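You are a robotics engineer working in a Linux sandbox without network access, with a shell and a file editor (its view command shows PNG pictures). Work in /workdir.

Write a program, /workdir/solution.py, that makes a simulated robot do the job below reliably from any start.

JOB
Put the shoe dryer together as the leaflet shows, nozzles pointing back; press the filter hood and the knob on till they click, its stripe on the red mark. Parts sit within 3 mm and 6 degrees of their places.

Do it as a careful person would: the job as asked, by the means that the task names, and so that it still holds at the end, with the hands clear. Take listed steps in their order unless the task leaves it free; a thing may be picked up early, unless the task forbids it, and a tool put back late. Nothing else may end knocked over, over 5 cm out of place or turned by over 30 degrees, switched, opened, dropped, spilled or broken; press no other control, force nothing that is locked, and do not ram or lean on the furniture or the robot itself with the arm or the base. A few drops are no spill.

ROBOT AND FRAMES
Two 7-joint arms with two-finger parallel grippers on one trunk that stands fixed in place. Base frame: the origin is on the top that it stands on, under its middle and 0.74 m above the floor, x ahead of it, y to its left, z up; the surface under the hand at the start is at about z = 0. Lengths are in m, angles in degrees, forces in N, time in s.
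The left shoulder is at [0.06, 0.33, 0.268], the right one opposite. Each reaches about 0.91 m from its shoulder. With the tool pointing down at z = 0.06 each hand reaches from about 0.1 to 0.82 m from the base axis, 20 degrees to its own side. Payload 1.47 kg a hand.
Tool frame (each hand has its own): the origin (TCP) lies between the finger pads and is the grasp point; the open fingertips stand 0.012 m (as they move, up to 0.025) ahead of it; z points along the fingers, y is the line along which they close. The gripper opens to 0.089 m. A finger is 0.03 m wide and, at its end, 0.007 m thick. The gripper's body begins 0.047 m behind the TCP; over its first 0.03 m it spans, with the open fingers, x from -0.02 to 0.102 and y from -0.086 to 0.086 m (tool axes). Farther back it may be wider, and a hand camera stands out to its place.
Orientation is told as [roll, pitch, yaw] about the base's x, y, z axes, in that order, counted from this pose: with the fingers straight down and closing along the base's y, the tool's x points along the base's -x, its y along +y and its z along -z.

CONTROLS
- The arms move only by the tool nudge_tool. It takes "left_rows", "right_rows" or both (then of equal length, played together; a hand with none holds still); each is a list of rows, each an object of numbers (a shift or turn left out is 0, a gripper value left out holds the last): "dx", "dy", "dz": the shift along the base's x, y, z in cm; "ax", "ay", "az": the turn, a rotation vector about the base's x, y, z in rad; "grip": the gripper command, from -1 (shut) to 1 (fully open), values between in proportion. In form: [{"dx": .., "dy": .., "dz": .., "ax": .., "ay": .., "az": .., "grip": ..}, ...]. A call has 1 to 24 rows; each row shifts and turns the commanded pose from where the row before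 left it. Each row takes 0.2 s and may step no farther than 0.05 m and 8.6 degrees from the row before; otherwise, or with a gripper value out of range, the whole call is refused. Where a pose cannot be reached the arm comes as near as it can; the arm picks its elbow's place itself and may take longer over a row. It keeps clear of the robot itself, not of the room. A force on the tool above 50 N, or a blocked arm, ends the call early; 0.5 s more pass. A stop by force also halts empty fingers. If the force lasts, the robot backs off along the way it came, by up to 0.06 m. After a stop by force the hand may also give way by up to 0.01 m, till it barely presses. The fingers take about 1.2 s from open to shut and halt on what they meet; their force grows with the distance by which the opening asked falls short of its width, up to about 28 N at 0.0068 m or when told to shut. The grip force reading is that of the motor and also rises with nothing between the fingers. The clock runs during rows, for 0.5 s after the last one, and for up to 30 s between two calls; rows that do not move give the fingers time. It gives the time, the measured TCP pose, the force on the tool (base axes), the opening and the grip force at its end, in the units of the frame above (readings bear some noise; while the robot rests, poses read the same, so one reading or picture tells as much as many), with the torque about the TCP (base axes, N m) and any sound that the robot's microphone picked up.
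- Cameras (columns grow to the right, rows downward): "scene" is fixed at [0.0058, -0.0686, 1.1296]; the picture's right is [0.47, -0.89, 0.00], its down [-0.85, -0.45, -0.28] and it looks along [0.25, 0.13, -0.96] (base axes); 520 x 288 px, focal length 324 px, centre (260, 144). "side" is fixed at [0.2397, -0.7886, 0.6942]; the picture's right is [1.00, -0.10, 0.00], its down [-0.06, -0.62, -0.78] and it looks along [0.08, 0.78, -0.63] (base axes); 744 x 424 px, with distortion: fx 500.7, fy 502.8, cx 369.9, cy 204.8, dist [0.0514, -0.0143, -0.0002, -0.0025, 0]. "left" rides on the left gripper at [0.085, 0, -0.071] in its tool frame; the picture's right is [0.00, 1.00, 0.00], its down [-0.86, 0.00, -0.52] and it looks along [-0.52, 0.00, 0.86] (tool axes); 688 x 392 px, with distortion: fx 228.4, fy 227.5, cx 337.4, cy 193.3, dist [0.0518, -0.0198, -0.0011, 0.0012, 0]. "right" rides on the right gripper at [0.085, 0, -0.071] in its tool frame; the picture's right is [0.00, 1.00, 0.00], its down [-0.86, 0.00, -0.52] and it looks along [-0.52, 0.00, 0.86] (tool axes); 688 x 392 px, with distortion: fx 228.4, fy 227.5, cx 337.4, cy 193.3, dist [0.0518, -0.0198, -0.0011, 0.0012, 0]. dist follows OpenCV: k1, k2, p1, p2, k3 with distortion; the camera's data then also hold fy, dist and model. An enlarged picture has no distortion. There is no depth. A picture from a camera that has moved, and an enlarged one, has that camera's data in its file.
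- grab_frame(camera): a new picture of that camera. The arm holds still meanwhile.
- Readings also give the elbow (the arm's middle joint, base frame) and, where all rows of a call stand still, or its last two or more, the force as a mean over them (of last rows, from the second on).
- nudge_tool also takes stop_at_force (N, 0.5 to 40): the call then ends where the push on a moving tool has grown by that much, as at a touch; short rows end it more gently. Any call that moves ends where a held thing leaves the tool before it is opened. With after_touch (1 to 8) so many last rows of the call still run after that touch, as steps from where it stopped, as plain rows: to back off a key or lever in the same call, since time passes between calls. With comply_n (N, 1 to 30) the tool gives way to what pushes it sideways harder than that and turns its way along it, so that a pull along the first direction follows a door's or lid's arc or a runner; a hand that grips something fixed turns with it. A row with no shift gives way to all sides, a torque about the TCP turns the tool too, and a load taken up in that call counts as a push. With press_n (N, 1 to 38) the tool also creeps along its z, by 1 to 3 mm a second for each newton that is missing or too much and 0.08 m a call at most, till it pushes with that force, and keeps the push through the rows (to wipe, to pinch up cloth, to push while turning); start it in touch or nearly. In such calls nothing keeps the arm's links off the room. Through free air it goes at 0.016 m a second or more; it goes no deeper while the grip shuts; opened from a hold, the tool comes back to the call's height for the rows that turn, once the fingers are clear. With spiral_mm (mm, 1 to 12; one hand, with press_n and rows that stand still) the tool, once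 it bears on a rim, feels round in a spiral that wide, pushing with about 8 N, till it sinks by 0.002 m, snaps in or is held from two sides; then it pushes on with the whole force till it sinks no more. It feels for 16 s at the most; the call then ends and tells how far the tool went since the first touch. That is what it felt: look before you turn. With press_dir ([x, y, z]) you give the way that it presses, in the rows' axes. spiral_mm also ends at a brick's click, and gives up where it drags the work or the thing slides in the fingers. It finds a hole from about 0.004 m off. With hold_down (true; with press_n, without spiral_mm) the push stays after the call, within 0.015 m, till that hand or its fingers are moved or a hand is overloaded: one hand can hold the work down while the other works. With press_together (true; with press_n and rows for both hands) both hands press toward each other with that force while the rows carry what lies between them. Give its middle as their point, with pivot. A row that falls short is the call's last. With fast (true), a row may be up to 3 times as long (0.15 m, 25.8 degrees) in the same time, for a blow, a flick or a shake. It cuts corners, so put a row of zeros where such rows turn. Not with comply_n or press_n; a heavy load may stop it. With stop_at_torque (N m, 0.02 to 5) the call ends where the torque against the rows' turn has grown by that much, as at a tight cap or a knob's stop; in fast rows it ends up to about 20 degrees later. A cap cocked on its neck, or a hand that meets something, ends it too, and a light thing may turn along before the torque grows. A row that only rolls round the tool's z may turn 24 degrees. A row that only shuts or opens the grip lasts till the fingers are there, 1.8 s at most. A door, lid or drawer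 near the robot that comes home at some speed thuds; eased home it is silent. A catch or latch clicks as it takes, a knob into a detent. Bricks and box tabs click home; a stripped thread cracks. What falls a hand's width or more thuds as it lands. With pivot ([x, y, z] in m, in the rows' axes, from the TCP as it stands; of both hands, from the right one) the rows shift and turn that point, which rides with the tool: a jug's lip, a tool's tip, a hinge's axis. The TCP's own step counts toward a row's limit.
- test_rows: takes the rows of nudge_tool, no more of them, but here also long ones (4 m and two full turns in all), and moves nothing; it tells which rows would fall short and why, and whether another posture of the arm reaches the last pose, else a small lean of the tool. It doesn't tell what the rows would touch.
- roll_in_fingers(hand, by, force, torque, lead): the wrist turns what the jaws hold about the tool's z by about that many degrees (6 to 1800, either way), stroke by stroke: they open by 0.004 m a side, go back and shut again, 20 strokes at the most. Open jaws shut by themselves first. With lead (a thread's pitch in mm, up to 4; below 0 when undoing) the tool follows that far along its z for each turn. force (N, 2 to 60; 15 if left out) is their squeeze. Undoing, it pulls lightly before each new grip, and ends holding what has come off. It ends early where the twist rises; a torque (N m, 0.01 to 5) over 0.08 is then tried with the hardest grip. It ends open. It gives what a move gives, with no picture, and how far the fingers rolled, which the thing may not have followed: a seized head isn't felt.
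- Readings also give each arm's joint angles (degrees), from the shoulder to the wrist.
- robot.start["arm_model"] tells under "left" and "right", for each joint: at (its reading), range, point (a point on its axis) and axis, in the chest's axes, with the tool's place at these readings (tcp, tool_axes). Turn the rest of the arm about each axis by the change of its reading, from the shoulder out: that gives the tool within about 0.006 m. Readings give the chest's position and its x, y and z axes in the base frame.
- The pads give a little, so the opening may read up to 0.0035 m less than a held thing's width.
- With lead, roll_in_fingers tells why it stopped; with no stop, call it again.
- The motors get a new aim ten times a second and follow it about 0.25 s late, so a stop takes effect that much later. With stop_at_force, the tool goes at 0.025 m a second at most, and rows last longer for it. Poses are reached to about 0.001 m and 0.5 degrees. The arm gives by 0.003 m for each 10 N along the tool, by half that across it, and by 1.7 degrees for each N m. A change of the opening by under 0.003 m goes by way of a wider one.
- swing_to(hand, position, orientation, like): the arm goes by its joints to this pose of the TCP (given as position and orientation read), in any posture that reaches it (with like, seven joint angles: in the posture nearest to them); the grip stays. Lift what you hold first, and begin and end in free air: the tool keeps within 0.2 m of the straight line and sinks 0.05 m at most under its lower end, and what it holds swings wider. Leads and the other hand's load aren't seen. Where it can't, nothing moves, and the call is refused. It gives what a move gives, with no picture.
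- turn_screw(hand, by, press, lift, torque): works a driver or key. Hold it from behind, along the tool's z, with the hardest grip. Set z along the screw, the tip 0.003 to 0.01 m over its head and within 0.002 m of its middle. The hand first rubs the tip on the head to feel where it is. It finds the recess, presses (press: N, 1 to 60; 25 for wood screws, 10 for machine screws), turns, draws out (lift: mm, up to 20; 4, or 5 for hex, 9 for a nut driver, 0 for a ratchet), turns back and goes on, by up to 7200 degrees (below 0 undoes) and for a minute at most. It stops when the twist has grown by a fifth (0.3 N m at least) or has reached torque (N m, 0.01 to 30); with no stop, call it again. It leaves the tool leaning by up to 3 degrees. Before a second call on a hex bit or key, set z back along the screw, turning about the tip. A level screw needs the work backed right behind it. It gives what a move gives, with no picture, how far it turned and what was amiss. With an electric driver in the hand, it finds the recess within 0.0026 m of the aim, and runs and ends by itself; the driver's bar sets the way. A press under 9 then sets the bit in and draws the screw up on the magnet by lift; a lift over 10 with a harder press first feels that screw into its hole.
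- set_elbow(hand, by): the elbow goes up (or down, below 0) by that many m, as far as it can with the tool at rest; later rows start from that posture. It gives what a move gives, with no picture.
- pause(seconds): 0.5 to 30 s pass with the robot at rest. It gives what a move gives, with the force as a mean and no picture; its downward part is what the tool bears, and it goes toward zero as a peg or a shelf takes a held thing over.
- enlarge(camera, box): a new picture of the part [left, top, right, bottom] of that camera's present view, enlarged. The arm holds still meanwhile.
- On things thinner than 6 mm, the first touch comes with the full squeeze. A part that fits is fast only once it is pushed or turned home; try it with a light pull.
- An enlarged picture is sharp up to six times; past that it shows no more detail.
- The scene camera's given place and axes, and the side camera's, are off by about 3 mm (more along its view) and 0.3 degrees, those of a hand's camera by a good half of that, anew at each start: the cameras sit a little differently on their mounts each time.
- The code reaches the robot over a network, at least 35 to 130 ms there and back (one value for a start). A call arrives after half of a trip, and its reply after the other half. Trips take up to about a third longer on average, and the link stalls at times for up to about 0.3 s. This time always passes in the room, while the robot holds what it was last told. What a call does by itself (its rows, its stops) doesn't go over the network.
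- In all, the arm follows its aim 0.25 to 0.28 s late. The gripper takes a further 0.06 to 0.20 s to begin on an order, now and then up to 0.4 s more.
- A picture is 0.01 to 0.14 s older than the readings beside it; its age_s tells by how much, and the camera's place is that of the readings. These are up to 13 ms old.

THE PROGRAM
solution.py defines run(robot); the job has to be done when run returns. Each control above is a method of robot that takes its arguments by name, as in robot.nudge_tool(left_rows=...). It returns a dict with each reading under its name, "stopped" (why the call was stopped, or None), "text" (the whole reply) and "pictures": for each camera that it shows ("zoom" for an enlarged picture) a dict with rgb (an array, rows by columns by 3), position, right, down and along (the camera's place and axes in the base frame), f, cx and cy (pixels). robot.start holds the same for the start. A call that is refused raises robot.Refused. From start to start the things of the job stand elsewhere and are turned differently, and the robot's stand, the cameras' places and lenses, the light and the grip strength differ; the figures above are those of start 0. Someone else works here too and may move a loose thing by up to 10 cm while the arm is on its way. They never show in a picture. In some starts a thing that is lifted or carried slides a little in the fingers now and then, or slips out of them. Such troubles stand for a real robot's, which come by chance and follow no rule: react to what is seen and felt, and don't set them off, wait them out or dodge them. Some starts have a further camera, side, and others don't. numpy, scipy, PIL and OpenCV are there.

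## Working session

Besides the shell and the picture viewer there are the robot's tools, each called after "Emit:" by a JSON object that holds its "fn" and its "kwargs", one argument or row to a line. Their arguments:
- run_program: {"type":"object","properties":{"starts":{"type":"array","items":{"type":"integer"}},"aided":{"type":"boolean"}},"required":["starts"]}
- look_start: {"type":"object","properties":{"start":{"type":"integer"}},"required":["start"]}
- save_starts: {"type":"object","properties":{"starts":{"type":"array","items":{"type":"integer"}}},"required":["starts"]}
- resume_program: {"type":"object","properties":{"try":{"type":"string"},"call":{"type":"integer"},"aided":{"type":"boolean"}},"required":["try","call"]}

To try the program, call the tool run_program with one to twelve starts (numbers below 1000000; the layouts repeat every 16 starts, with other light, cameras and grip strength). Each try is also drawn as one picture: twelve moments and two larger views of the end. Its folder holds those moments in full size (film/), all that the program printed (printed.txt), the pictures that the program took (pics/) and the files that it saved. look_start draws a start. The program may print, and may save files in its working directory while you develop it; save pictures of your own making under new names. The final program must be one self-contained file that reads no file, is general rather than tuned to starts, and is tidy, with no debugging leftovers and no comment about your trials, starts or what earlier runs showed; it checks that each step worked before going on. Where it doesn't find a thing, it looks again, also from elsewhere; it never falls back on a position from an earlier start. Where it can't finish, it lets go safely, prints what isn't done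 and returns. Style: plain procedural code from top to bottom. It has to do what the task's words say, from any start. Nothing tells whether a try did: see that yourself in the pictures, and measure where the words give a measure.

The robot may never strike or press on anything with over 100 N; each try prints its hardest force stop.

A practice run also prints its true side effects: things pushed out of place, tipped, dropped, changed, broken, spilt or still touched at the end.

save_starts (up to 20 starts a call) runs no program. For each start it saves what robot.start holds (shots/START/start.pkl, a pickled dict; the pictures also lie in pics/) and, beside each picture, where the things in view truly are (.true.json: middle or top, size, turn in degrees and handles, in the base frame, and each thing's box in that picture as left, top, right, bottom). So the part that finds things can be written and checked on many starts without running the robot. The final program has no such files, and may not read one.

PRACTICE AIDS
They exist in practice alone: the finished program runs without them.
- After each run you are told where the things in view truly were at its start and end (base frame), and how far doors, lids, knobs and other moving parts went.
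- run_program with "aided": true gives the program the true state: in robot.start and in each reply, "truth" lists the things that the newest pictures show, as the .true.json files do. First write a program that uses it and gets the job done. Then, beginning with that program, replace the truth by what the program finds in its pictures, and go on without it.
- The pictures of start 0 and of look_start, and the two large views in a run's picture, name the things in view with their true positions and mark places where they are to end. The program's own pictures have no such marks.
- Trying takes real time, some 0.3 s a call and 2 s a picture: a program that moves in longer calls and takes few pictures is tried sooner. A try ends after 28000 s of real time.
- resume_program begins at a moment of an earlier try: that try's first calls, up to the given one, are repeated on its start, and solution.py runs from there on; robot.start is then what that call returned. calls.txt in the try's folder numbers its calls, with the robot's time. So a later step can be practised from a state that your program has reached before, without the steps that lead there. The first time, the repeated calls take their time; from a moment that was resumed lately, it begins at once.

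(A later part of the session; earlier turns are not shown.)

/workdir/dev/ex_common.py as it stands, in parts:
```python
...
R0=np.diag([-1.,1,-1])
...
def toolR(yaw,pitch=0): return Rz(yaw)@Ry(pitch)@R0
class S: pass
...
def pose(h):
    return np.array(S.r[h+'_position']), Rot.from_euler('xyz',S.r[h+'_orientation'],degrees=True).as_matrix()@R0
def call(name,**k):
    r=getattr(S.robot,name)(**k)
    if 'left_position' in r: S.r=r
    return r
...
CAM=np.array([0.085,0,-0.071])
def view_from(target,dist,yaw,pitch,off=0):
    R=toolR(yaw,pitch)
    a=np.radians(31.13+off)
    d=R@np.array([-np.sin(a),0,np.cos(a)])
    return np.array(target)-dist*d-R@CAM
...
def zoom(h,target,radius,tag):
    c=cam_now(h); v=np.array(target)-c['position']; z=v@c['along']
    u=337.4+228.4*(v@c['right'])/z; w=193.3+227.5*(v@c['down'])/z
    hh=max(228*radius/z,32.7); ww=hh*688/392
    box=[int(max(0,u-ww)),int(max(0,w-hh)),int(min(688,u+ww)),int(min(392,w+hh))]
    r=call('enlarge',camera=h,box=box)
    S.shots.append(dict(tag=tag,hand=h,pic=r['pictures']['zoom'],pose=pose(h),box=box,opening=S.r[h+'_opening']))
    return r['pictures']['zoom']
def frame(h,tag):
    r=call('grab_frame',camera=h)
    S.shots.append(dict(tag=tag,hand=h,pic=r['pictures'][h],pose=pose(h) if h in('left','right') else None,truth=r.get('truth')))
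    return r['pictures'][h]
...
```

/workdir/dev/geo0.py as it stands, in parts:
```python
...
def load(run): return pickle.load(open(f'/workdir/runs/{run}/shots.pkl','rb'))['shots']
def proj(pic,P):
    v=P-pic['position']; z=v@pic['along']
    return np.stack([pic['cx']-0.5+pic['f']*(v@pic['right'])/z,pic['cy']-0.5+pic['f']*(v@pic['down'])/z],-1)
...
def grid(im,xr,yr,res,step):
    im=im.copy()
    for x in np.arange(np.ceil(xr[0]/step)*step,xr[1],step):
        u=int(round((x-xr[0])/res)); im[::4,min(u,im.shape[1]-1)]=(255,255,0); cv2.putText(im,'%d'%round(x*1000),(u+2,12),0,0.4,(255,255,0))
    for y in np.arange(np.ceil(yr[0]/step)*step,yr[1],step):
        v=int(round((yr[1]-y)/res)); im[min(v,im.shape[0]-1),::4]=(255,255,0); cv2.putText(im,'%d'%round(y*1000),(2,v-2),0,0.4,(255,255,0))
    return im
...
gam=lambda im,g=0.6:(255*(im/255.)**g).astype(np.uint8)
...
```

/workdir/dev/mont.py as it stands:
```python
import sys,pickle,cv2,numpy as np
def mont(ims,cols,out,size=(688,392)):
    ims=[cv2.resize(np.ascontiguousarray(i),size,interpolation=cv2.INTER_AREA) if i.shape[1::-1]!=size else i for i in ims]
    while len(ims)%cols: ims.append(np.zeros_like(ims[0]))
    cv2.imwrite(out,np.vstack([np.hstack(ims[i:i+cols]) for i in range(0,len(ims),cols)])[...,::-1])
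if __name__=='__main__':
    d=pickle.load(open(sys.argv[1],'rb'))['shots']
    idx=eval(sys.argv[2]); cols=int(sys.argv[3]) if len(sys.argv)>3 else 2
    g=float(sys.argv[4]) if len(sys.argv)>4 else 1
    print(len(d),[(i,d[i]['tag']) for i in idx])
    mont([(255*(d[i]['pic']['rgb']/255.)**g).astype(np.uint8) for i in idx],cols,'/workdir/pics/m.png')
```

View /workdir/pics/m.png

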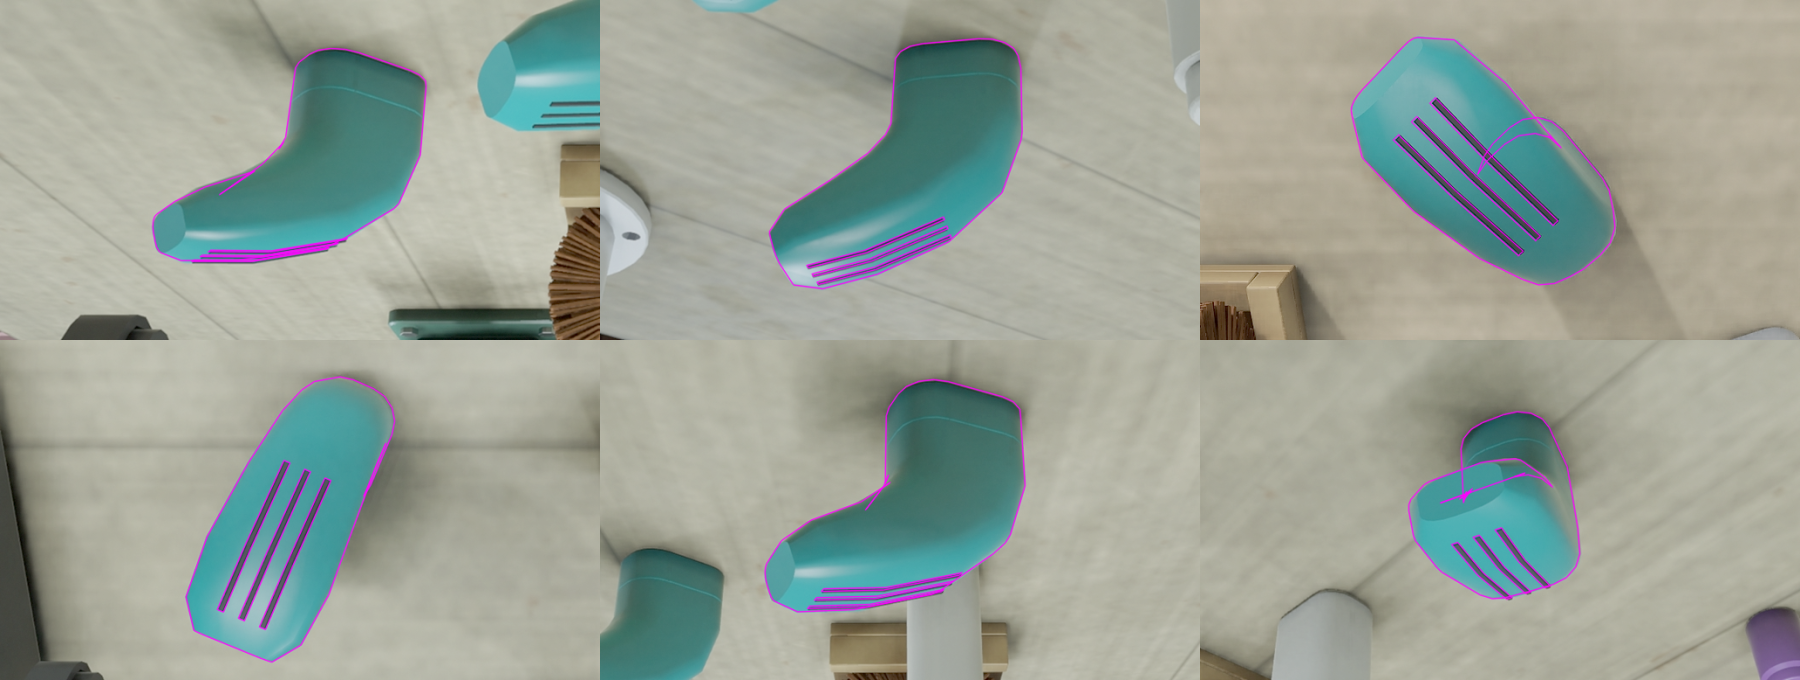

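```bash
cd /workdir/dev && cat > ik.py <<'E'
SIDE={'left':1,'right':-1}
LIM=np.array([[-175,175],[-116,118],[-175,175],[-3,181],[-175,175],[-95,178],[-175,175.]])
def turn(axis,a):
    return Rot.from_rotvec(np.multiply.outer(a,np.eye(3)[axis])).as_matrix()
def postures(hand,p,R):
    upper,fore=np.array([0.0525,0,0.293]),np.array([-0.0776,0,0.3425])
    q7=np.radians(np.tile(np.arange(-174,175,3.),2)); branch=np.repeat([1,-1],len(q7)//2)
    R6=R@turn(2,np.pi-q7)
    reach=p-R6@[-0.076,0,0.2468]-[0.06,0.33*SIDE[hand],0.268]
    with np.errstate(invalid='ignore'):
        q4=np.arccos(((reach**2).sum(1)-upper@upper-fore@fore)/(2*np.linalg.norm(upper)*np.linalg.norm(fore)))+np.arctan2(upper[0],upper[2])-np.arctan2(fore[0],fore[2])
        d4=turn(1,-np.nan_to_num(q4))@upper+fore; d6=np.einsum('nji,nj->ni',R6,reach)
        q6=branch*np.arccos(d4[:,2]/np.hypot(d6[:,0],d6[:,2]))-np.arctan2(d6[:,0],d6[:,2])
    ok=np.isfinite(q4+q6); q4,q6,q7,d4,d6,R6=q4[ok],q6[ok],q7[ok],d4[ok],d6[ok],R6[ok]
    e=np.einsum('nij,nj->ni',turn(1,q6),d6); q5=np.arctan2(0,d4[:,0])-np.arctan2(e[:,1],e[:,0])
    R3=R6@turn(1,-q6)@turn(2,-q5)@turn(1,-q4)
    q1,q2,q3=np.arctan2(R3[:,1,2],R3[:,0,2]),np.arccos(np.clip(R3[:,2,2],-1,1)),np.arctan2(R3[:,2,1],-R3[:,2,0])
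    q=np.degrees(np.r_[np.c_[q1,q2,q3,q4,q5,q6,q7],np.c_[q1+np.pi,-q2,q3+np.pi,q4,q5,q6,q7]])
    q[:,::2]=(-SIDE[hand]*q[:,::2]+180)%360-180; q[:,5]=(q[:,5]+135)%360-135
    room=np.minimum(q-LIM[:,0],LIM[:,1]-q).min(1)
    cost=((q[:,[2,4]]/90)**2).sum(1)+(np.maximum(0,15-room)/10)**2+(q[:,0]/250)**2
    order=np.argsort(cost); order=order[room[order]>1]
    return q[order],cost[order]
def swing(h,p,yaw,pitch=0,roll=0):
    R=toolR(yaw,pitch)@turn(0,np.radians(roll)); q,c=postures(h,np.array(p,float),R)
    o=Rot.from_matrix(R@R0).as_euler('xyz',degrees=True)
    t=S.r['t']
    try: r=call('swing_to',hand=h,position=[float(x) for x in p],orientation=o.tolist(),like=q[0].tolist())
    except S.robot.Refused as e: print('REFUSED',h,p,yaw,pitch,e); return False
    e0=pose(h)[0]-p
    call('pause',seconds=0.6); S.yaw[h]=yaw
    print('swing',h,np.array(p),yaw,pitch,'err',(e0*1e3).round(1),((pose(h)[0]-p)*1e3).round(1),q[0].round(),c[0].round(2),S.r[h+'_joint angles'],round(S.r['t']-t,1),r['stopped'])
    return True
E
cat > ex4.py <<'E'
def go():
    for h in ('left','right'): swing(h,[0.28,0.5*SIDE[h],0.42],180)
    for h in ('left','right'):
        s=SIDE[h]
        for cam,yaw,pitch in (((0.36,0.10,0.55),180,28),((0.60,0.25,0.50),180,10),((0.15,0.08,0.50),180+s*60,25),((0.32,0.50,0.55),180,28)):
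            R=toolR(yaw,pitch)
            if swing(h,np.array(cam)*[1,s,1]-R@CAM,yaw,pitch): frame(h,'survey')
    frame('scene','scene')
    if len(S.robot.start['left_position']) and abs(S.robot.start['left_position'][1]-0.0944)<0.01:
        swing('left',[0.35,0.12,0.33],270)
        swing('right',view_from([0.35,0.12,0.39],0.4,90,-58.87),90,-58.87)
        for g in (1,0.2,-0.2,-1):
            r=call('nudge_tool',left_rows=[{'grip':g}]); r=call('pause',seconds=0.5); print(g,r['left_opening'],r['left_grip_force'],r['t'])
            zoom('right',[0.35,0.12,0.39],0.1,'grip'); S.shots[-1].update(other=pose('left'),opening=r['left_opening'])
        frame('left','closed')
        swing('left',[0.35,0.12,0.33],180)
        zoom('right',[0.35,0.12,0.41],0.12,'grip'); S.shots[-1].update(other=pose('left'),opening=r['left_opening'])
        print(r['text'])
E
cat ex_common.py ik.py ex4.py > ../solution.py
```

```text
(no output)
```

Emit:
{"fn": "run_program", "kwargs": {
  "starts": [4],
  "aided": true
}}

```text
start 4: the program ran to its end; ended at 67 s after 49 calls; force stops 0; side effects: none; picture: runs/008_start4/film.png
truly, at the start (base frame, m): shoe dryer base middle [0.38, -0.01, 0.038], turned -86.0 degrees; short air tube middle [0.487, 0.274, 0.045], turned -164.0 degrees; shoe nozzle middle [0.394, 0.368, 0.043], turned 45.0 degrees; long air tube middle [0.408, 0.229, 0.07], turned -27.0 degrees; shoe nozzle middle [0.242, 0.231, 0.043], turned -156.0 degrees; long air tube middle [0.193, -0.234, 0.07], turned 143.0 degrees; shoe nozzle middle [0.402, -0.284, 0.043], turned 67.0 degrees; short air tube middle [0.421, -0.423, 0.045], turned 175.0 degrees; shoe nozzle middle [0.27, -0.405, 0.043], turned 48.0 degrees; air filter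 middle [0.172, -0.016, 0.01], turned 10.0 degrees; scent cartridge middle [0.59, -0.283, 0.02], turned -117.0 degrees; filter hood middle [0.222, 0.095, 0.013], turned 114.0 degrees; timer knob middle [0.172, -0.104, 0.009], turned -174.0 degrees; leaflet middle [0.629, 0.016, 0.133], turned -90.0 degrees
truly, at the end (base frame, m): shoe dryer base middle [0.38, -0.01, 0.038], turned -86.0 degrees; short air tube middle [0.487, 0.274, 0.045], turned -164.0 degrees; shoe nozzle middle [0.394, 0.368, 0.043], turned 45.0 degrees; long air tube middle [0.408, 0.229, 0.07], turned -27.0 degrees; shoe nozzle middle [0.242, 0.231, 0.043], turned -156.0 degrees; long air tube middle [0.193, -0.234, 0.07], turned 143.0 degrees; shoe nozzle middle [0.402, -0.284, 0.043], turned 67.0 degrees; short air tube middle [0.421, -0.423, 0.045], turned 175.0 degrees; shoe nozzle middle [0.27, -0.405, 0.043], turned 48.0 degrees; air filter middle [0.172, -0.016, 0.01], turned 10.0 degrees; scent cartridge middle [0.59, -0.283, 0.02], turned -117.0 degrees; filter hood middle [0.222, 0.095, 0.013], turned 114.0 degrees; timer knob middle [0.172, -0.104, 0.009], turned -174.0 degrees; leaflet middle [0.629, 0.016, 0.133], turned -90.0 degrees
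10.8, 96.5, -3.1, 80.8, 11.8] 3.6 None
swing left [0.1265 0.0393 0.3997] 240 25 err [-0.3  0.2  0.2] [-0.2  0.2  0.2] [ 67. -17.  17. 105. -10. 111. 141.] 0.12 [63.7, -17.3, 20.1, 104.8, -9.8, 111.2, 139.7] 5.4 None
swing left [0.2783 0.5    0.4474] 180 28 err [ 0.3  0.  -0.4] [ 0.5 -0.2 -0.3] [-25. -54. -15. 129.   4.  81. -36.] 0.04 [-24.3, -54.2, -15.0, 129.0, 3.9, 81.2, -35.2] 5.5 None
swing right [ 0.3183 -0.1     0.4474] 180 28 err [-0.4  0.4 -0.3] [-0.1  0.  -0. ] [ 30. -40.  16. 122.  -9.  76.  45.] 0.06 [31.3, -39.5, 15.1, 122.0, -9.9, 76.5, 45.4] 3.9 None
swing right [ 0.5286 -0.25    0.4153] 180 10 err [ 0.5 -1.4 -0.2] [ 0.1 -0.1  0.1] [ 24.  -7. -12.  97.  -4.  81.  12.] 0.03 [22.4, -7.2, -10.7, 96.6, -3.6, 80.5, 11.9] 2.8 None
swing right [ 0.1265 -0.0393  0.3997] 120 25 err [-0.2  0.1  0.1] [0.  0.3 0.1] [ 67. -17.  17. 105. -10. 111. 141.] 0.12 [63.8, -17.4, 20.2, 104.9, -10.0, 111.1, 140.2] 4.6 None
swing right [ 0.2783 -0.5     0.4474] 180 28 err [-0.4  0.  -0.2] [-0.1  0.2 -0.3] [-25. -54. -15. 129.   4.  81. -36.] 0.04 [-24.1, -54.4, -15.1, 129.1, 3.8, 81.2, -35.5] 5.5 None
swing left [0.35 0.12 0.33] 270 0 err [ 0.1 -0.7  0.4] [ 0.2 -0.3  0.4] [ 27. -24.   7. 123.   3.  80. 123.] 0.02 [24.8, -23.8, 8.8, 123.0, 3.7, 80.5, 122.4] 5.3 None
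swing right [ 0.35   -0.1753  0.4261] 90 -58.87 err [0.  0.7 0.2] [0.  0.5 0.1] [ 49. -52. -37. 138.  29.  68. 102.] 0.31 [45.5, -50.1, -35.2, 137.1, 31.2, 69.8, 99.7] 4.7 None
1 0.0888 0.0 54.9
0.2 0.0527 0.0 57.6
-0.2 0.036 0.0 60.0
-1 0.0 18.3 62.6
swing left [0.35 0.12 0.33] 180 0 err [ 0.   0.2 -0.2] [ 0.   0.  -0.2] [ 27. -24.   7. 123.   3.  80.  33.] 0.02 [26.3, -23.6, 7.6, 123.0, 3.1, 80.6, 32.9] 4.0 None
t: 62.6
left_position: [0.3502, 0.1197, 0.3303]
left_orientation: [0.0, -0.1, -89.9]
left_contact_force: [0.3, 1.1, -0.4]
left_mean force: [0.03, -0.1, 0.03]
left_torque: [-0.02, 0.01, 0.02]
left_opening: 0.0
left_grip_force: 18.3
left_joint angles: [24.8, -23.8, 8.8, 123.0, 3.7, 80.5, 122.4]
left_elbow: [-0.0084, 0.3524, 0.5585]
right_position: [0.35, -0.1748, 0.4262]
right_orientation: [-0.1, -58.7, 90.1]
right_contact_force: [0.0, -0.5, -0.3]
right_mean force: [0.06, 0.45, -0.19]
right_torque: [-0.02, 0.0, 0.02]
right_opening: 0.0887
right_grip_force: 0.1
right_joint angles: [45.5, -50.1, -35.2, 137.1, 31.2, 69.8, 99.7]
right_elbow: [-0.0536, -0.4928, 0.4886]
chest position: [0.0001, 0.0001, 0.2681]
chest axes: [[1.0, 0.0, 0.0], [0.0, 1.0, 0.0], [0.0, 0.0, 1.0]]
head pan, tilt: [-1.9, 60.5]
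```

```bash
cd /workdir; head -18 runs/008_start4/printed.txt | cut -c1-260; cd dev; cat > v1.py <<'E'
from geo import *
from mont import mont
d=load('008_start4')
mont([s['pic']['rgb'] for s in d if s['tag'] in('survey','closed')],3,'../pics/m.png',(600,340))
ims=[]
G=[s for s in d if s['tag']=='grip']
for k,s in enumerate(G):
    p,R=s['other']; A,Z=np.meshgrid(np.arange(-.11,.11,0.000333),np.arange(-.17,.04,0.000333))
    P=np.stack([A*0,A,Z] if k<4 else [A,A*0,Z],-1)@R.T+p
    uv=proj(s['pic'],P).astype(np.float32)
    im=gam(cv2.remap(s['pic']['rgb'],uv[...,0],uv[...,1],cv2.INTER_LINEAR),0.5)
    ims.append(grid(im,(-.11,.11),(-.04,.17),0.000333,0.02)); print(s['opening'])
mont([ims[0],ims[2],ims[4]],3,'../pics/m2.png',ims[0].shape[1::-1])
E
python3 v1.py
```

```text
swing left [0.28 0.5  0.42] 180 0 err [0.1 0.5 0.4] [0.5 0.4 0.4] [-27. -35.  -6. 116.  -4.  99. -33.] 0.02 [-26.4, -35.3, -6.9, 116.1, -3.8, 98.8, -32.9] 4.1 None
swing right [ 0.28 -0.5   0.42] 180 0 err [-0.2  0.1  0.5] [0.1 0.3 0.3] [-27. -35.  -6. 116.  -4.  99. -33.] 0.02 [-26.9, -35.4, -6.5, 116.2, -3.6, 98.8, -33.0] 4.1 None
swing left [0.3183 0.1    0.4474] 180 28 err [-0.4 -0.2  0.3] [-0.1  0.3  0.4] [ 30. -40.  16. 122.  -9.  76.  45.] 0.06 [31.5, -39.4, 15.0, 121.9, -10.0, 76.6, 45.5] 3.5 None
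swing left [0.5286 0.25   0.4153] 180 10 err [-0.8 -1.2  0.5] [-0.8 -1.2  0.4] [ 24.  -7. -12.  97.  -4.  81.  12.] 0.03 [22.6, -7.2, -10.8, 96.5, -3.1, 80.8, 11.8] 3.6 None
swing left [0.1265 0.0393 0.3997] 240 25 err [-0.3  0.2  0.2] [-0.2  0.2  0.2] [ 67. -17.  17. 105. -10. 111. 141.] 0.12 [63.7, -17.3, 20.1, 104.8, -9.8, 111.2, 139.7] 5.4 None
swing left [0.2783 0.5    0.4474] 180 28 err [ 0.3  0.  -0.4] [ 0.5 -0.2 -0.3] [-25. -54. -15. 129.   4.  81. -36.] 0.04 [-24.3, -54.2, -15.0, 129.0, 3.9, 81.2, -35.2] 5.5 None
swing right [ 0.3183 -0.1     0.4474] 180 28 err [-0.4  0.4 -0.3] [-0.1  0.  -0. ] [ 30. -40.  16. 122.  -9.  76.  45.] 0.06 [31.3, -39.5, 15.1, 122.0, -9.9, 76.5, 45.4] 3.9 None
swing right [ 0.5286 -0.25    0.4153] 180 10 err [ 0.5 -1.4 -0.2] [ 0.1 -0.1  0.1] [ 24.  -7. -12.  97.  -4.  81.  12.] 0.03 [22.4, -7.2, -10.7, 96.6, -3.6, 80.5, 11.9] 2.8 None
swing right [ 0.1265 -0.0393  0.3997] 120 25 err [-0.2  0.1  0.1] [0.  0.3 0.1] [ 67. -17.  17. 105. -10. 111. 141.] 0.12 [63.8, -17.4, 20.2, 104.9, -10.0, 111.1, 140.2] 4.6 None
swing right [ 0.2783 -0.5     0.4474] 180 28 err [-0.4  0.  -0.2] [-0.1  0.2 -0.3] [-25. -54. -15. 129.   4.  81. -36.] 0.04 [-24.1, -54.4, -15.1, 129.1, 3.8, 81.2, -35.5] 5.5 None
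swing left [0.35 0.12 0.33] 270 0 err [ 0.1 -0.7  0.4] [ 0.2 -0.3  0.4] [ 27. -24.   7. 123.   3.  80. 123.] 0.02 [24.8, -23.8, 8.8, 123.0, 3.7, 80.5, 122.4] 5.3 None
swing right [ 0.35   -0.1753  0.4261] 90 -58.87 err [0.  0.7 0.2] [0.  0.5 0.1] [ 49. -52. -37. 138.  29.  68. 102.] 0.31 [45.5, -50.1, -35.2, 137.1, 31.2, 69.8, 99.7] 4.7 None
1 0.0888 0.0 54.9
0.2 0.0527 0.0 57.6
-0.2 0.036 0.0 60.0
-1 0.0 18.3 62.6
swing left [0.35 0.12 0.33] 180 0 err [ 0.   0.2 -0.2] [ 0.   0.  -0.2] [ 27. -24.   7. 123.   3.  80.  33.] 0.02 [26.3, -23.6, 7.6, 123.0, 3.1, 80.6, 32.9] 4.0 None
t: 62.6
0.0888
0.0527
0.036
0.0
0.0
```

View /workdir/pics/m.png

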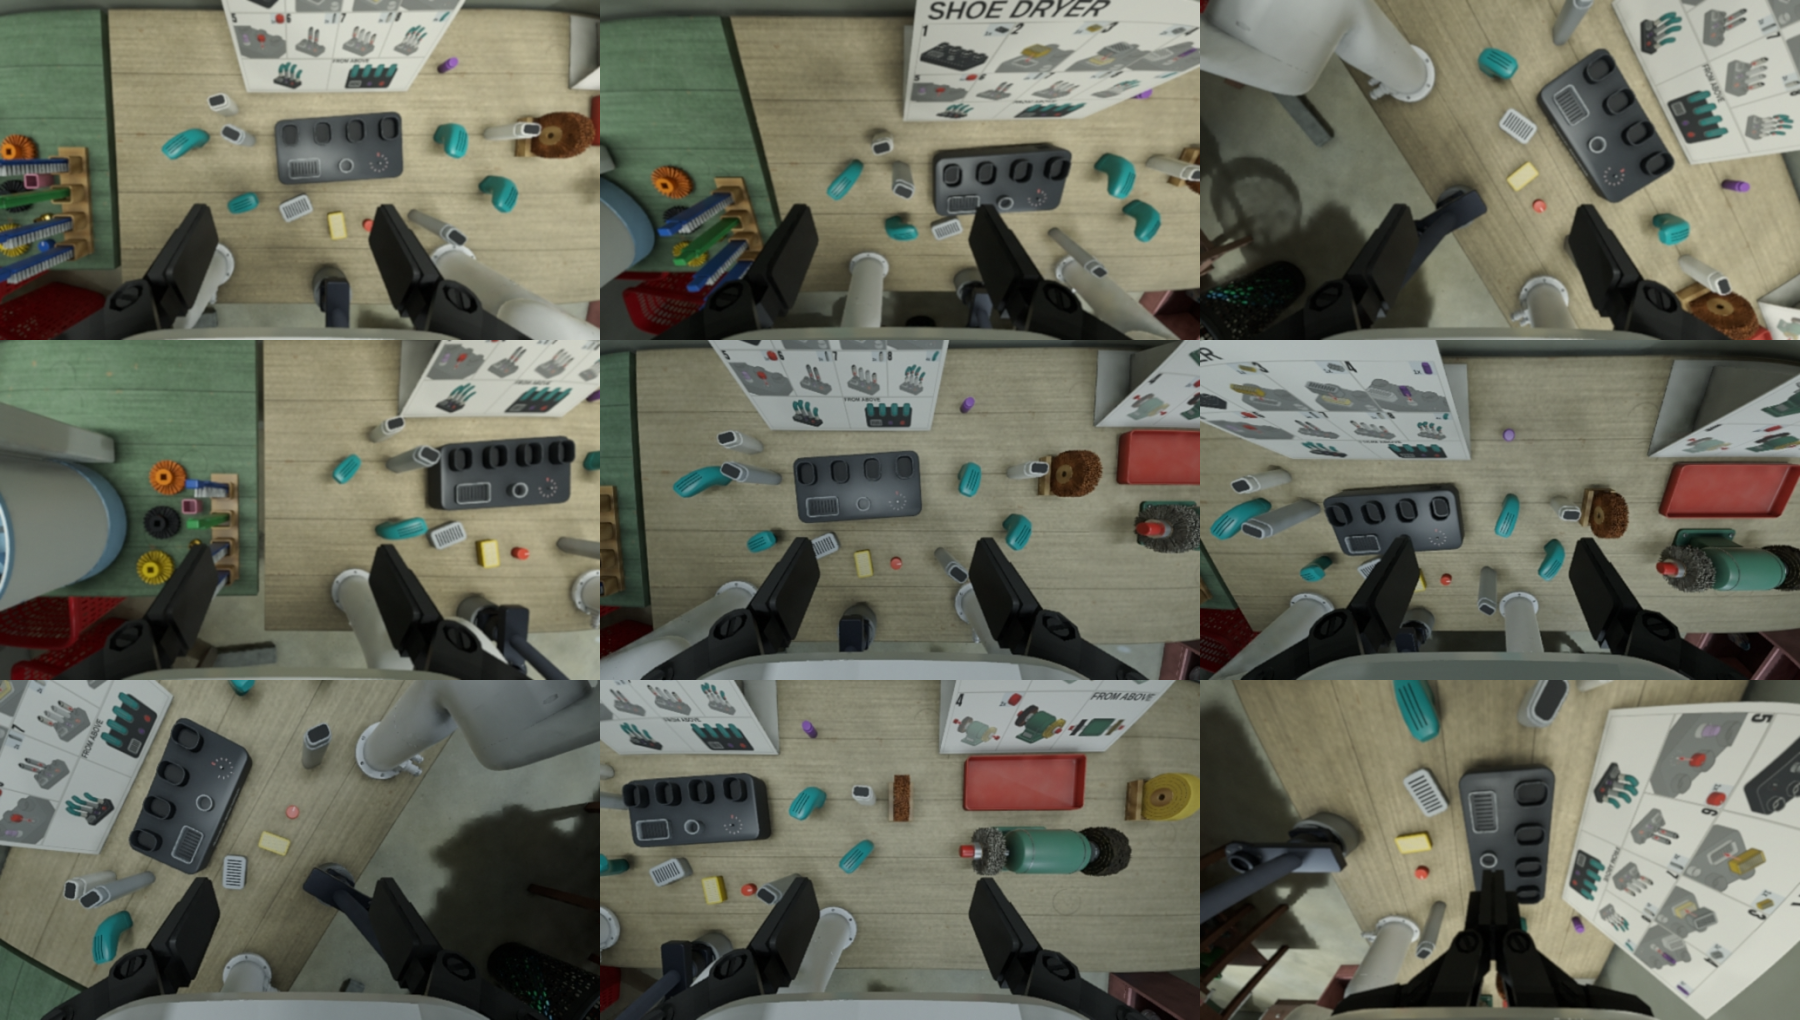

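View /workdir/pics/m2.png

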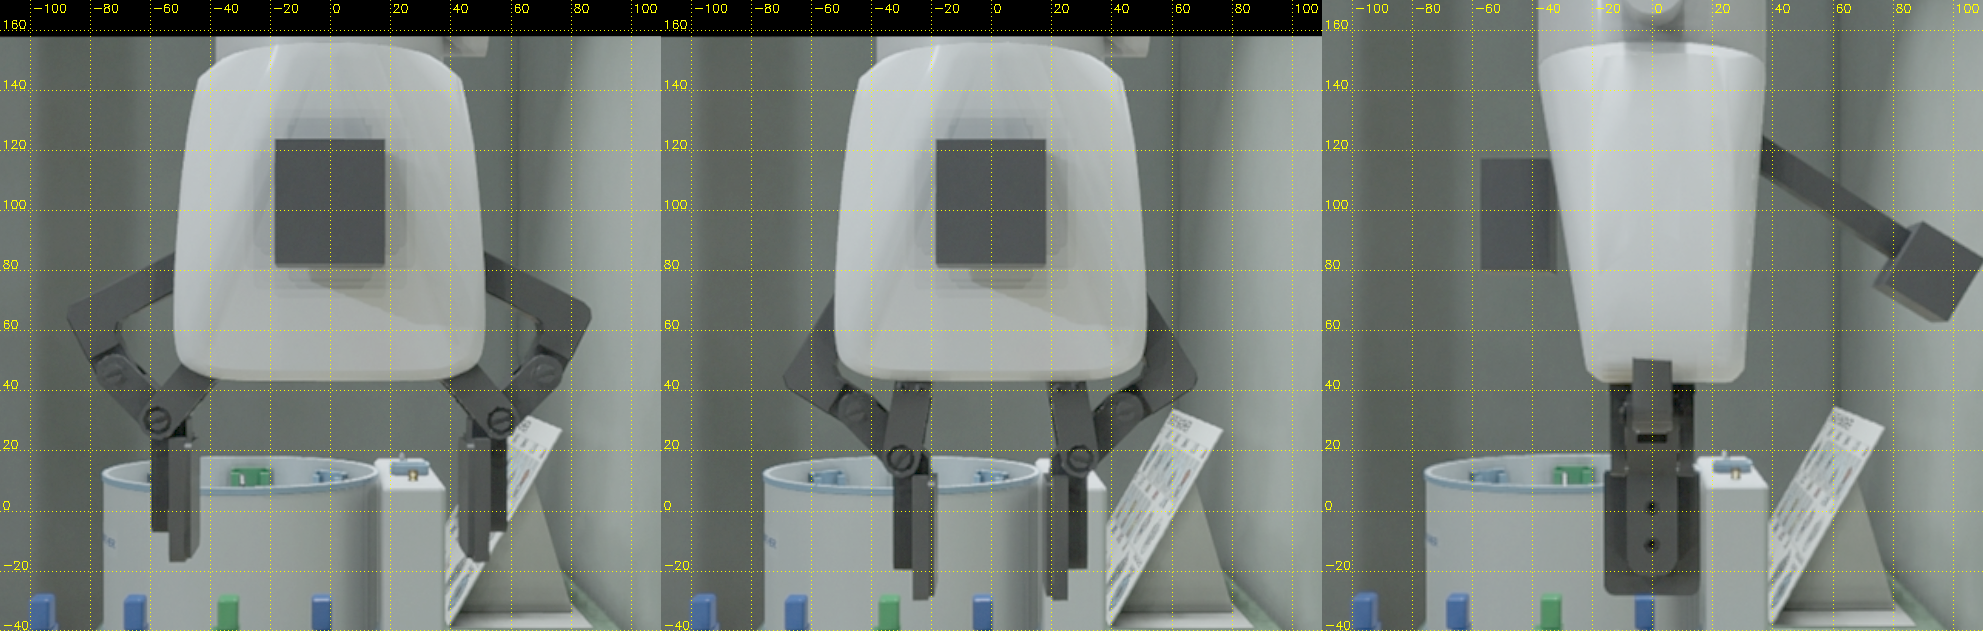

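```bash
cd /workdir; ls; ls dev; wc -l dev/*.py; cat dev/ex_common.py dev/ik.py
```

```text
dev
pics
runs
shots
solution.py
start0
base_par.pkl
base_par2.pkl
base_par4.pkl
ex1.py
ex2.py
ex3.py
ex4.py
ex_common.py
g_base.py
g_base2.py
g_base3.py
g_base4.py
g_noz.py
g_noz0.py
g_parts.py
geo.py
geo0.py
ik.py
mont.py
noz_par.pkl
v1.py
   27 dev/ex1.py
   33 dev/ex2.py
   16 dev/ex3.py
   18 dev/ex4.py
   84 dev/ex_common.py
   32 dev/g_base.py
   27 dev/g_base2.py
   17 dev/g_base3.py
   35 dev/g_base4.py
   24 dev/g_noz.py
   23 dev/g_noz0.py
   44 dev/g_parts.py
   96 dev/geo.py
   40 dev/geo0.py
   33 dev/ik.py
   11 dev/mont.py
   13 dev/v1.py
  573 total
import numpy as np, cv2, pickle
from scipy.spatial.transform import Rotation as Rot
np.set_printoptions(precision=4,suppress=True,linewidth=200)
R0=np.diag([-1.,1,-1])
def Rz(a): return Rot.from_euler('z',a,degrees=True).as_matrix()
def Ry(a): return Rot.from_euler('y',a,degrees=True).as_matrix()
def toolR(yaw,pitch=0): return Rz(yaw)@Ry(pitch)@R0
class S: pass
def init(robot):
    S.robot=robot; S.r=robot.start; S.shots=[]; S.yaw={'left':S.r['left_orientation'][2],'right':S.r['right_orientation'][2]}
    S.truth=robot.start.get('truth')
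def pose(h):
    return np.array(S.r[h+'_position']), Rot.from_euler('xyz',S.r[h+'_orientation'],degrees=True).as_matrix()@R0
def call(name,**k):
    r=getattr(S.robot,name)(**k)
    if 'left_position' in r: S.r=r
    return r
def rows_to(h,p,yaw,pitch=0,step=0.04):
    p0,Ra=pose(h); Rb=toolR(yaw,pitch)
    y0=S.yaw[h]
    Ra_=Rz(-y0)@Ra; Rb_=Rz(-yaw)@Rb
    rv=Rot.from_matrix(Rb_@Ra_.T).as_rotvec()
    n=int(max(1,np.ceil(np.linalg.norm(p-p0)/step),np.ceil(np.hypot(yaw-y0,np.degrees(np.linalg.norm(rv)))/8.2)))
    rows=[];Rp=Ra
    for i in range(1,n+1):
        Ri=Rz(y0+(yaw-y0)*i/n)@Rot.from_rotvec(rv*i/n).as_matrix()@Ra_
        w=Rot.from_matrix(Ri@Rp.T).as_rotvec(); Rp=Ri
        d=(p-p0)/n*100
        rows.append(dict(dx=float(d[0]),dy=float(d[1]),dz=float(d[2]),ax=float(w[0]),ay=float(w[1]),az=float(w[2])))
    return rows
def move(h,p,yaw,pitch=0,step=0.04,verbose=True,**k):
    p=np.array(p,float)
    rows=rows_to(h,p,yaw,pitch,step)
    for i in range(0,len(rows),24):
        r=call('nudge_tool',**{h+'_rows':rows[i:i+24]},**k)
        if r['stopped']: print('STOP',r['stopped']); break
    S.yaw[h]=yaw
    r=call('pause',seconds=1.0)
    q,R=pose(h)
    if verbose: print(h,p,yaw,pitch,'err',(q-p)*1000,np.degrees(Rot.from_matrix(R@toolR(yaw,pitch).T).as_rotvec()).round(2),S.r[h+'_joint angles'],S.r['t'])
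    return r
CAM=np.array([0.085,0,-0.071])
def view_from(target,dist,yaw,pitch,off=0):
    R=toolR(yaw,pitch)
    a=np.radians(31.13+off)
    d=R@np.array([-np.sin(a),0,np.cos(a)])
    return np.array(target)-dist*d-R@CAM
def cam_now(h):
    p,R=pose(h); a=np.radians(31.13)
    return dict(position=p+R@CAM,right=R@[0,1,0],down=R@[-np.cos(a),0,-np.sin(a)],along=R@[-np.sin(a),0,np.cos(a)])
def zoom(h,target,radius,tag):
    c=cam_now(h); v=np.array(target)-c['position']; z=v@c['along']
    u=337.4+228.4*(v@c['right'])/z; w=193.3+227.5*(v@c['down'])/z
    hh=max(228*radius/z,32.7); ww=hh*688/392
    box=[int(max(0,u-ww)),int(max(0,w-hh)),int(min(688,u+ww)),int(min(392,w+hh))]
    r=call('enlarge',camera=h,box=box)
    S.shots.append(dict(tag=tag,hand=h,pic=r['pictures']['zoom'],pose=pose(h),box=box,opening=S.r[h+'_opening']))
    return r['pictures']['zoom']
def frame(h,tag):
    r=call('grab_frame',camera=h)
    S.shots.append(dict(tag=tag,hand=h,pic=r['pictures'][h],pose=pose(h) if h in('left','right') else None,truth=r.get('truth')))
    return r['pictures'][h]
def save():
    pickle.dump(dict(shots=S.shots,truth=S.truth),open('shots.pkl','wb'))
def things(name): return [t for t in S.truth if t['name']==name]

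def feasible(h,p,yaw,pitch):
    rows=rows_to(h,np.array(p),yaw,pitch)
    k=int(np.ceil(len(rows)/24))
    rows=[{a:sum(r[a] for r in rows[i:i+k]) for a in rows[0]} for i in range(0,len(rows),k)]
    r=call('test_rows',**{h+'_rows':rows})
    if r['text']!='every row is in reach': print('TEST',p,yaw,pitch,r['text'])
    return r['text']=='every row is in reach'
def orbit(h,c,feats,views):
    c=np.array(c)
    for yaw,pitch,dist in views:
        p=view_from(c,dist,yaw,pitch)
        if not feasible(h,p,yaw,pitch): continue
        move(h,p,yaw,pitch)
        for t,cc,rr in feats: zoom(h,cc,rr,t)
def run(robot):
    init(robot)
    try: go()
    finally: save()
SIDE={'left':1,'right':-1}
LIM=np.array([[-175,175],[-116,118],[-175,175],[-3,181],[-175,175],[-95,178],[-175,175.]])
def turn(axis,a):
    return Rot.from_rotvec(np.multiply.outer(a,np.eye(3)[axis])).as_matrix()
def postures(hand,p,R):
    upper,fore=np.array([0.0525,0,0.293]),np.array([-0.0776,0,0.3425])
    q7=np.radians(np.tile(np.arange(-174,175,3.),2)); branch=np.repeat([1,-1],len(q7)//2)
    R6=R@turn(2,np.pi-q7)
    reach=p-R6@[-0.076,0,0.2468]-[0.06,0.33*SIDE[hand],0.268]
    with np.errstate(invalid='ignore'):
        q4=np.arccos(((reach**2).sum(1)-upper@upper-fore@fore)/(2*np.linalg.norm(upper)*np.linalg.norm(fore)))+np.arctan2(upper[0],upper[2])-np.arctan2(fore[0],fore[2])
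        d4=turn(1,-np.nan_to_num(q4))@upper+fore; d6=np.einsum('nji,nj->ni',R6,reach)
        q6=branch*np.arccos(d4[:,2]/np.hypot(d6[:,0],d6[:,2]))-np.arctan2(d6[:,0],d6[:,2])
    ok=np.isfinite(q4+q6); q4,q6,q7,d4,d6,R6=q4[ok],q6[ok],q7[ok],d4[ok],d6[ok],R6[ok]
    e=np.einsum('nij,nj->ni',turn(1,q6),d6); q5=np.arctan2(0,d4[:,0])-np.arctan2(e[:,1],e[:,0])
    R3=R6@turn(1,-q6)@turn(2,-q5)@turn(1,-q4)
    q1,q2,q3=np.arctan2(R3[:,1,2],R3[:,0,2]),np.arccos(np.clip(R3[:,2,2],-1,1)),np.arctan2(R3[:,2,1],-R3[:,2,0])
    q=np.degrees(np.r_[np.c_[q1,q2,q3,q4,q5,q6,q7],np.c_[q1+np.pi,-q2,q3+np.pi,q4,q5,q6,q7]])
    q[:,::2]=(-SIDE[hand]*q[:,::2]+180)%360-180; q[:,5]=(q[:,5]+135)%360-135
    room=np.minimum(q-LIM[:,0],LIM[:,1]-q).min(1)
    cost=((q[:,[2,4]]/90)**2).sum(1)+(np.maximum(0,15-room)/10)**2+(q[:,0]/250)**2
    order=np.argsort(cost); order=order[room[order]>1]
    return q[order],cost[order]
def swing(h,p,yaw,pitch=0,roll=0):
    R=toolR(yaw,pitch)@turn(0,np.radians(roll)); q,c=postures(h,np.array(p,float),R)
    o=Rot.from_matrix(R@R0).as_euler('xyz',degrees=True)
    t=S.r['t']
    try: r=call('swing_to',hand=h,position=[float(x) for x in p],orientation=o.tolist(),like=q[0].tolist())
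    except S.robot.Refused as e: print('REFUSED',h,p,yaw,pitch,e); return False
    e0=pose(h)[0]-p
    call('pause',seconds=0.6); S.yaw[h]=yaw
    print('swing',h,np.array(p),yaw,pitch,'err',(e0*1e3).round(1),((pose(h)[0]-p)*1e3).round(1),q[0].round(),c[0].round(2),S.r[h+'_joint angles'],round(S.r['t']-t,1),r['stopped'])
    return True
```

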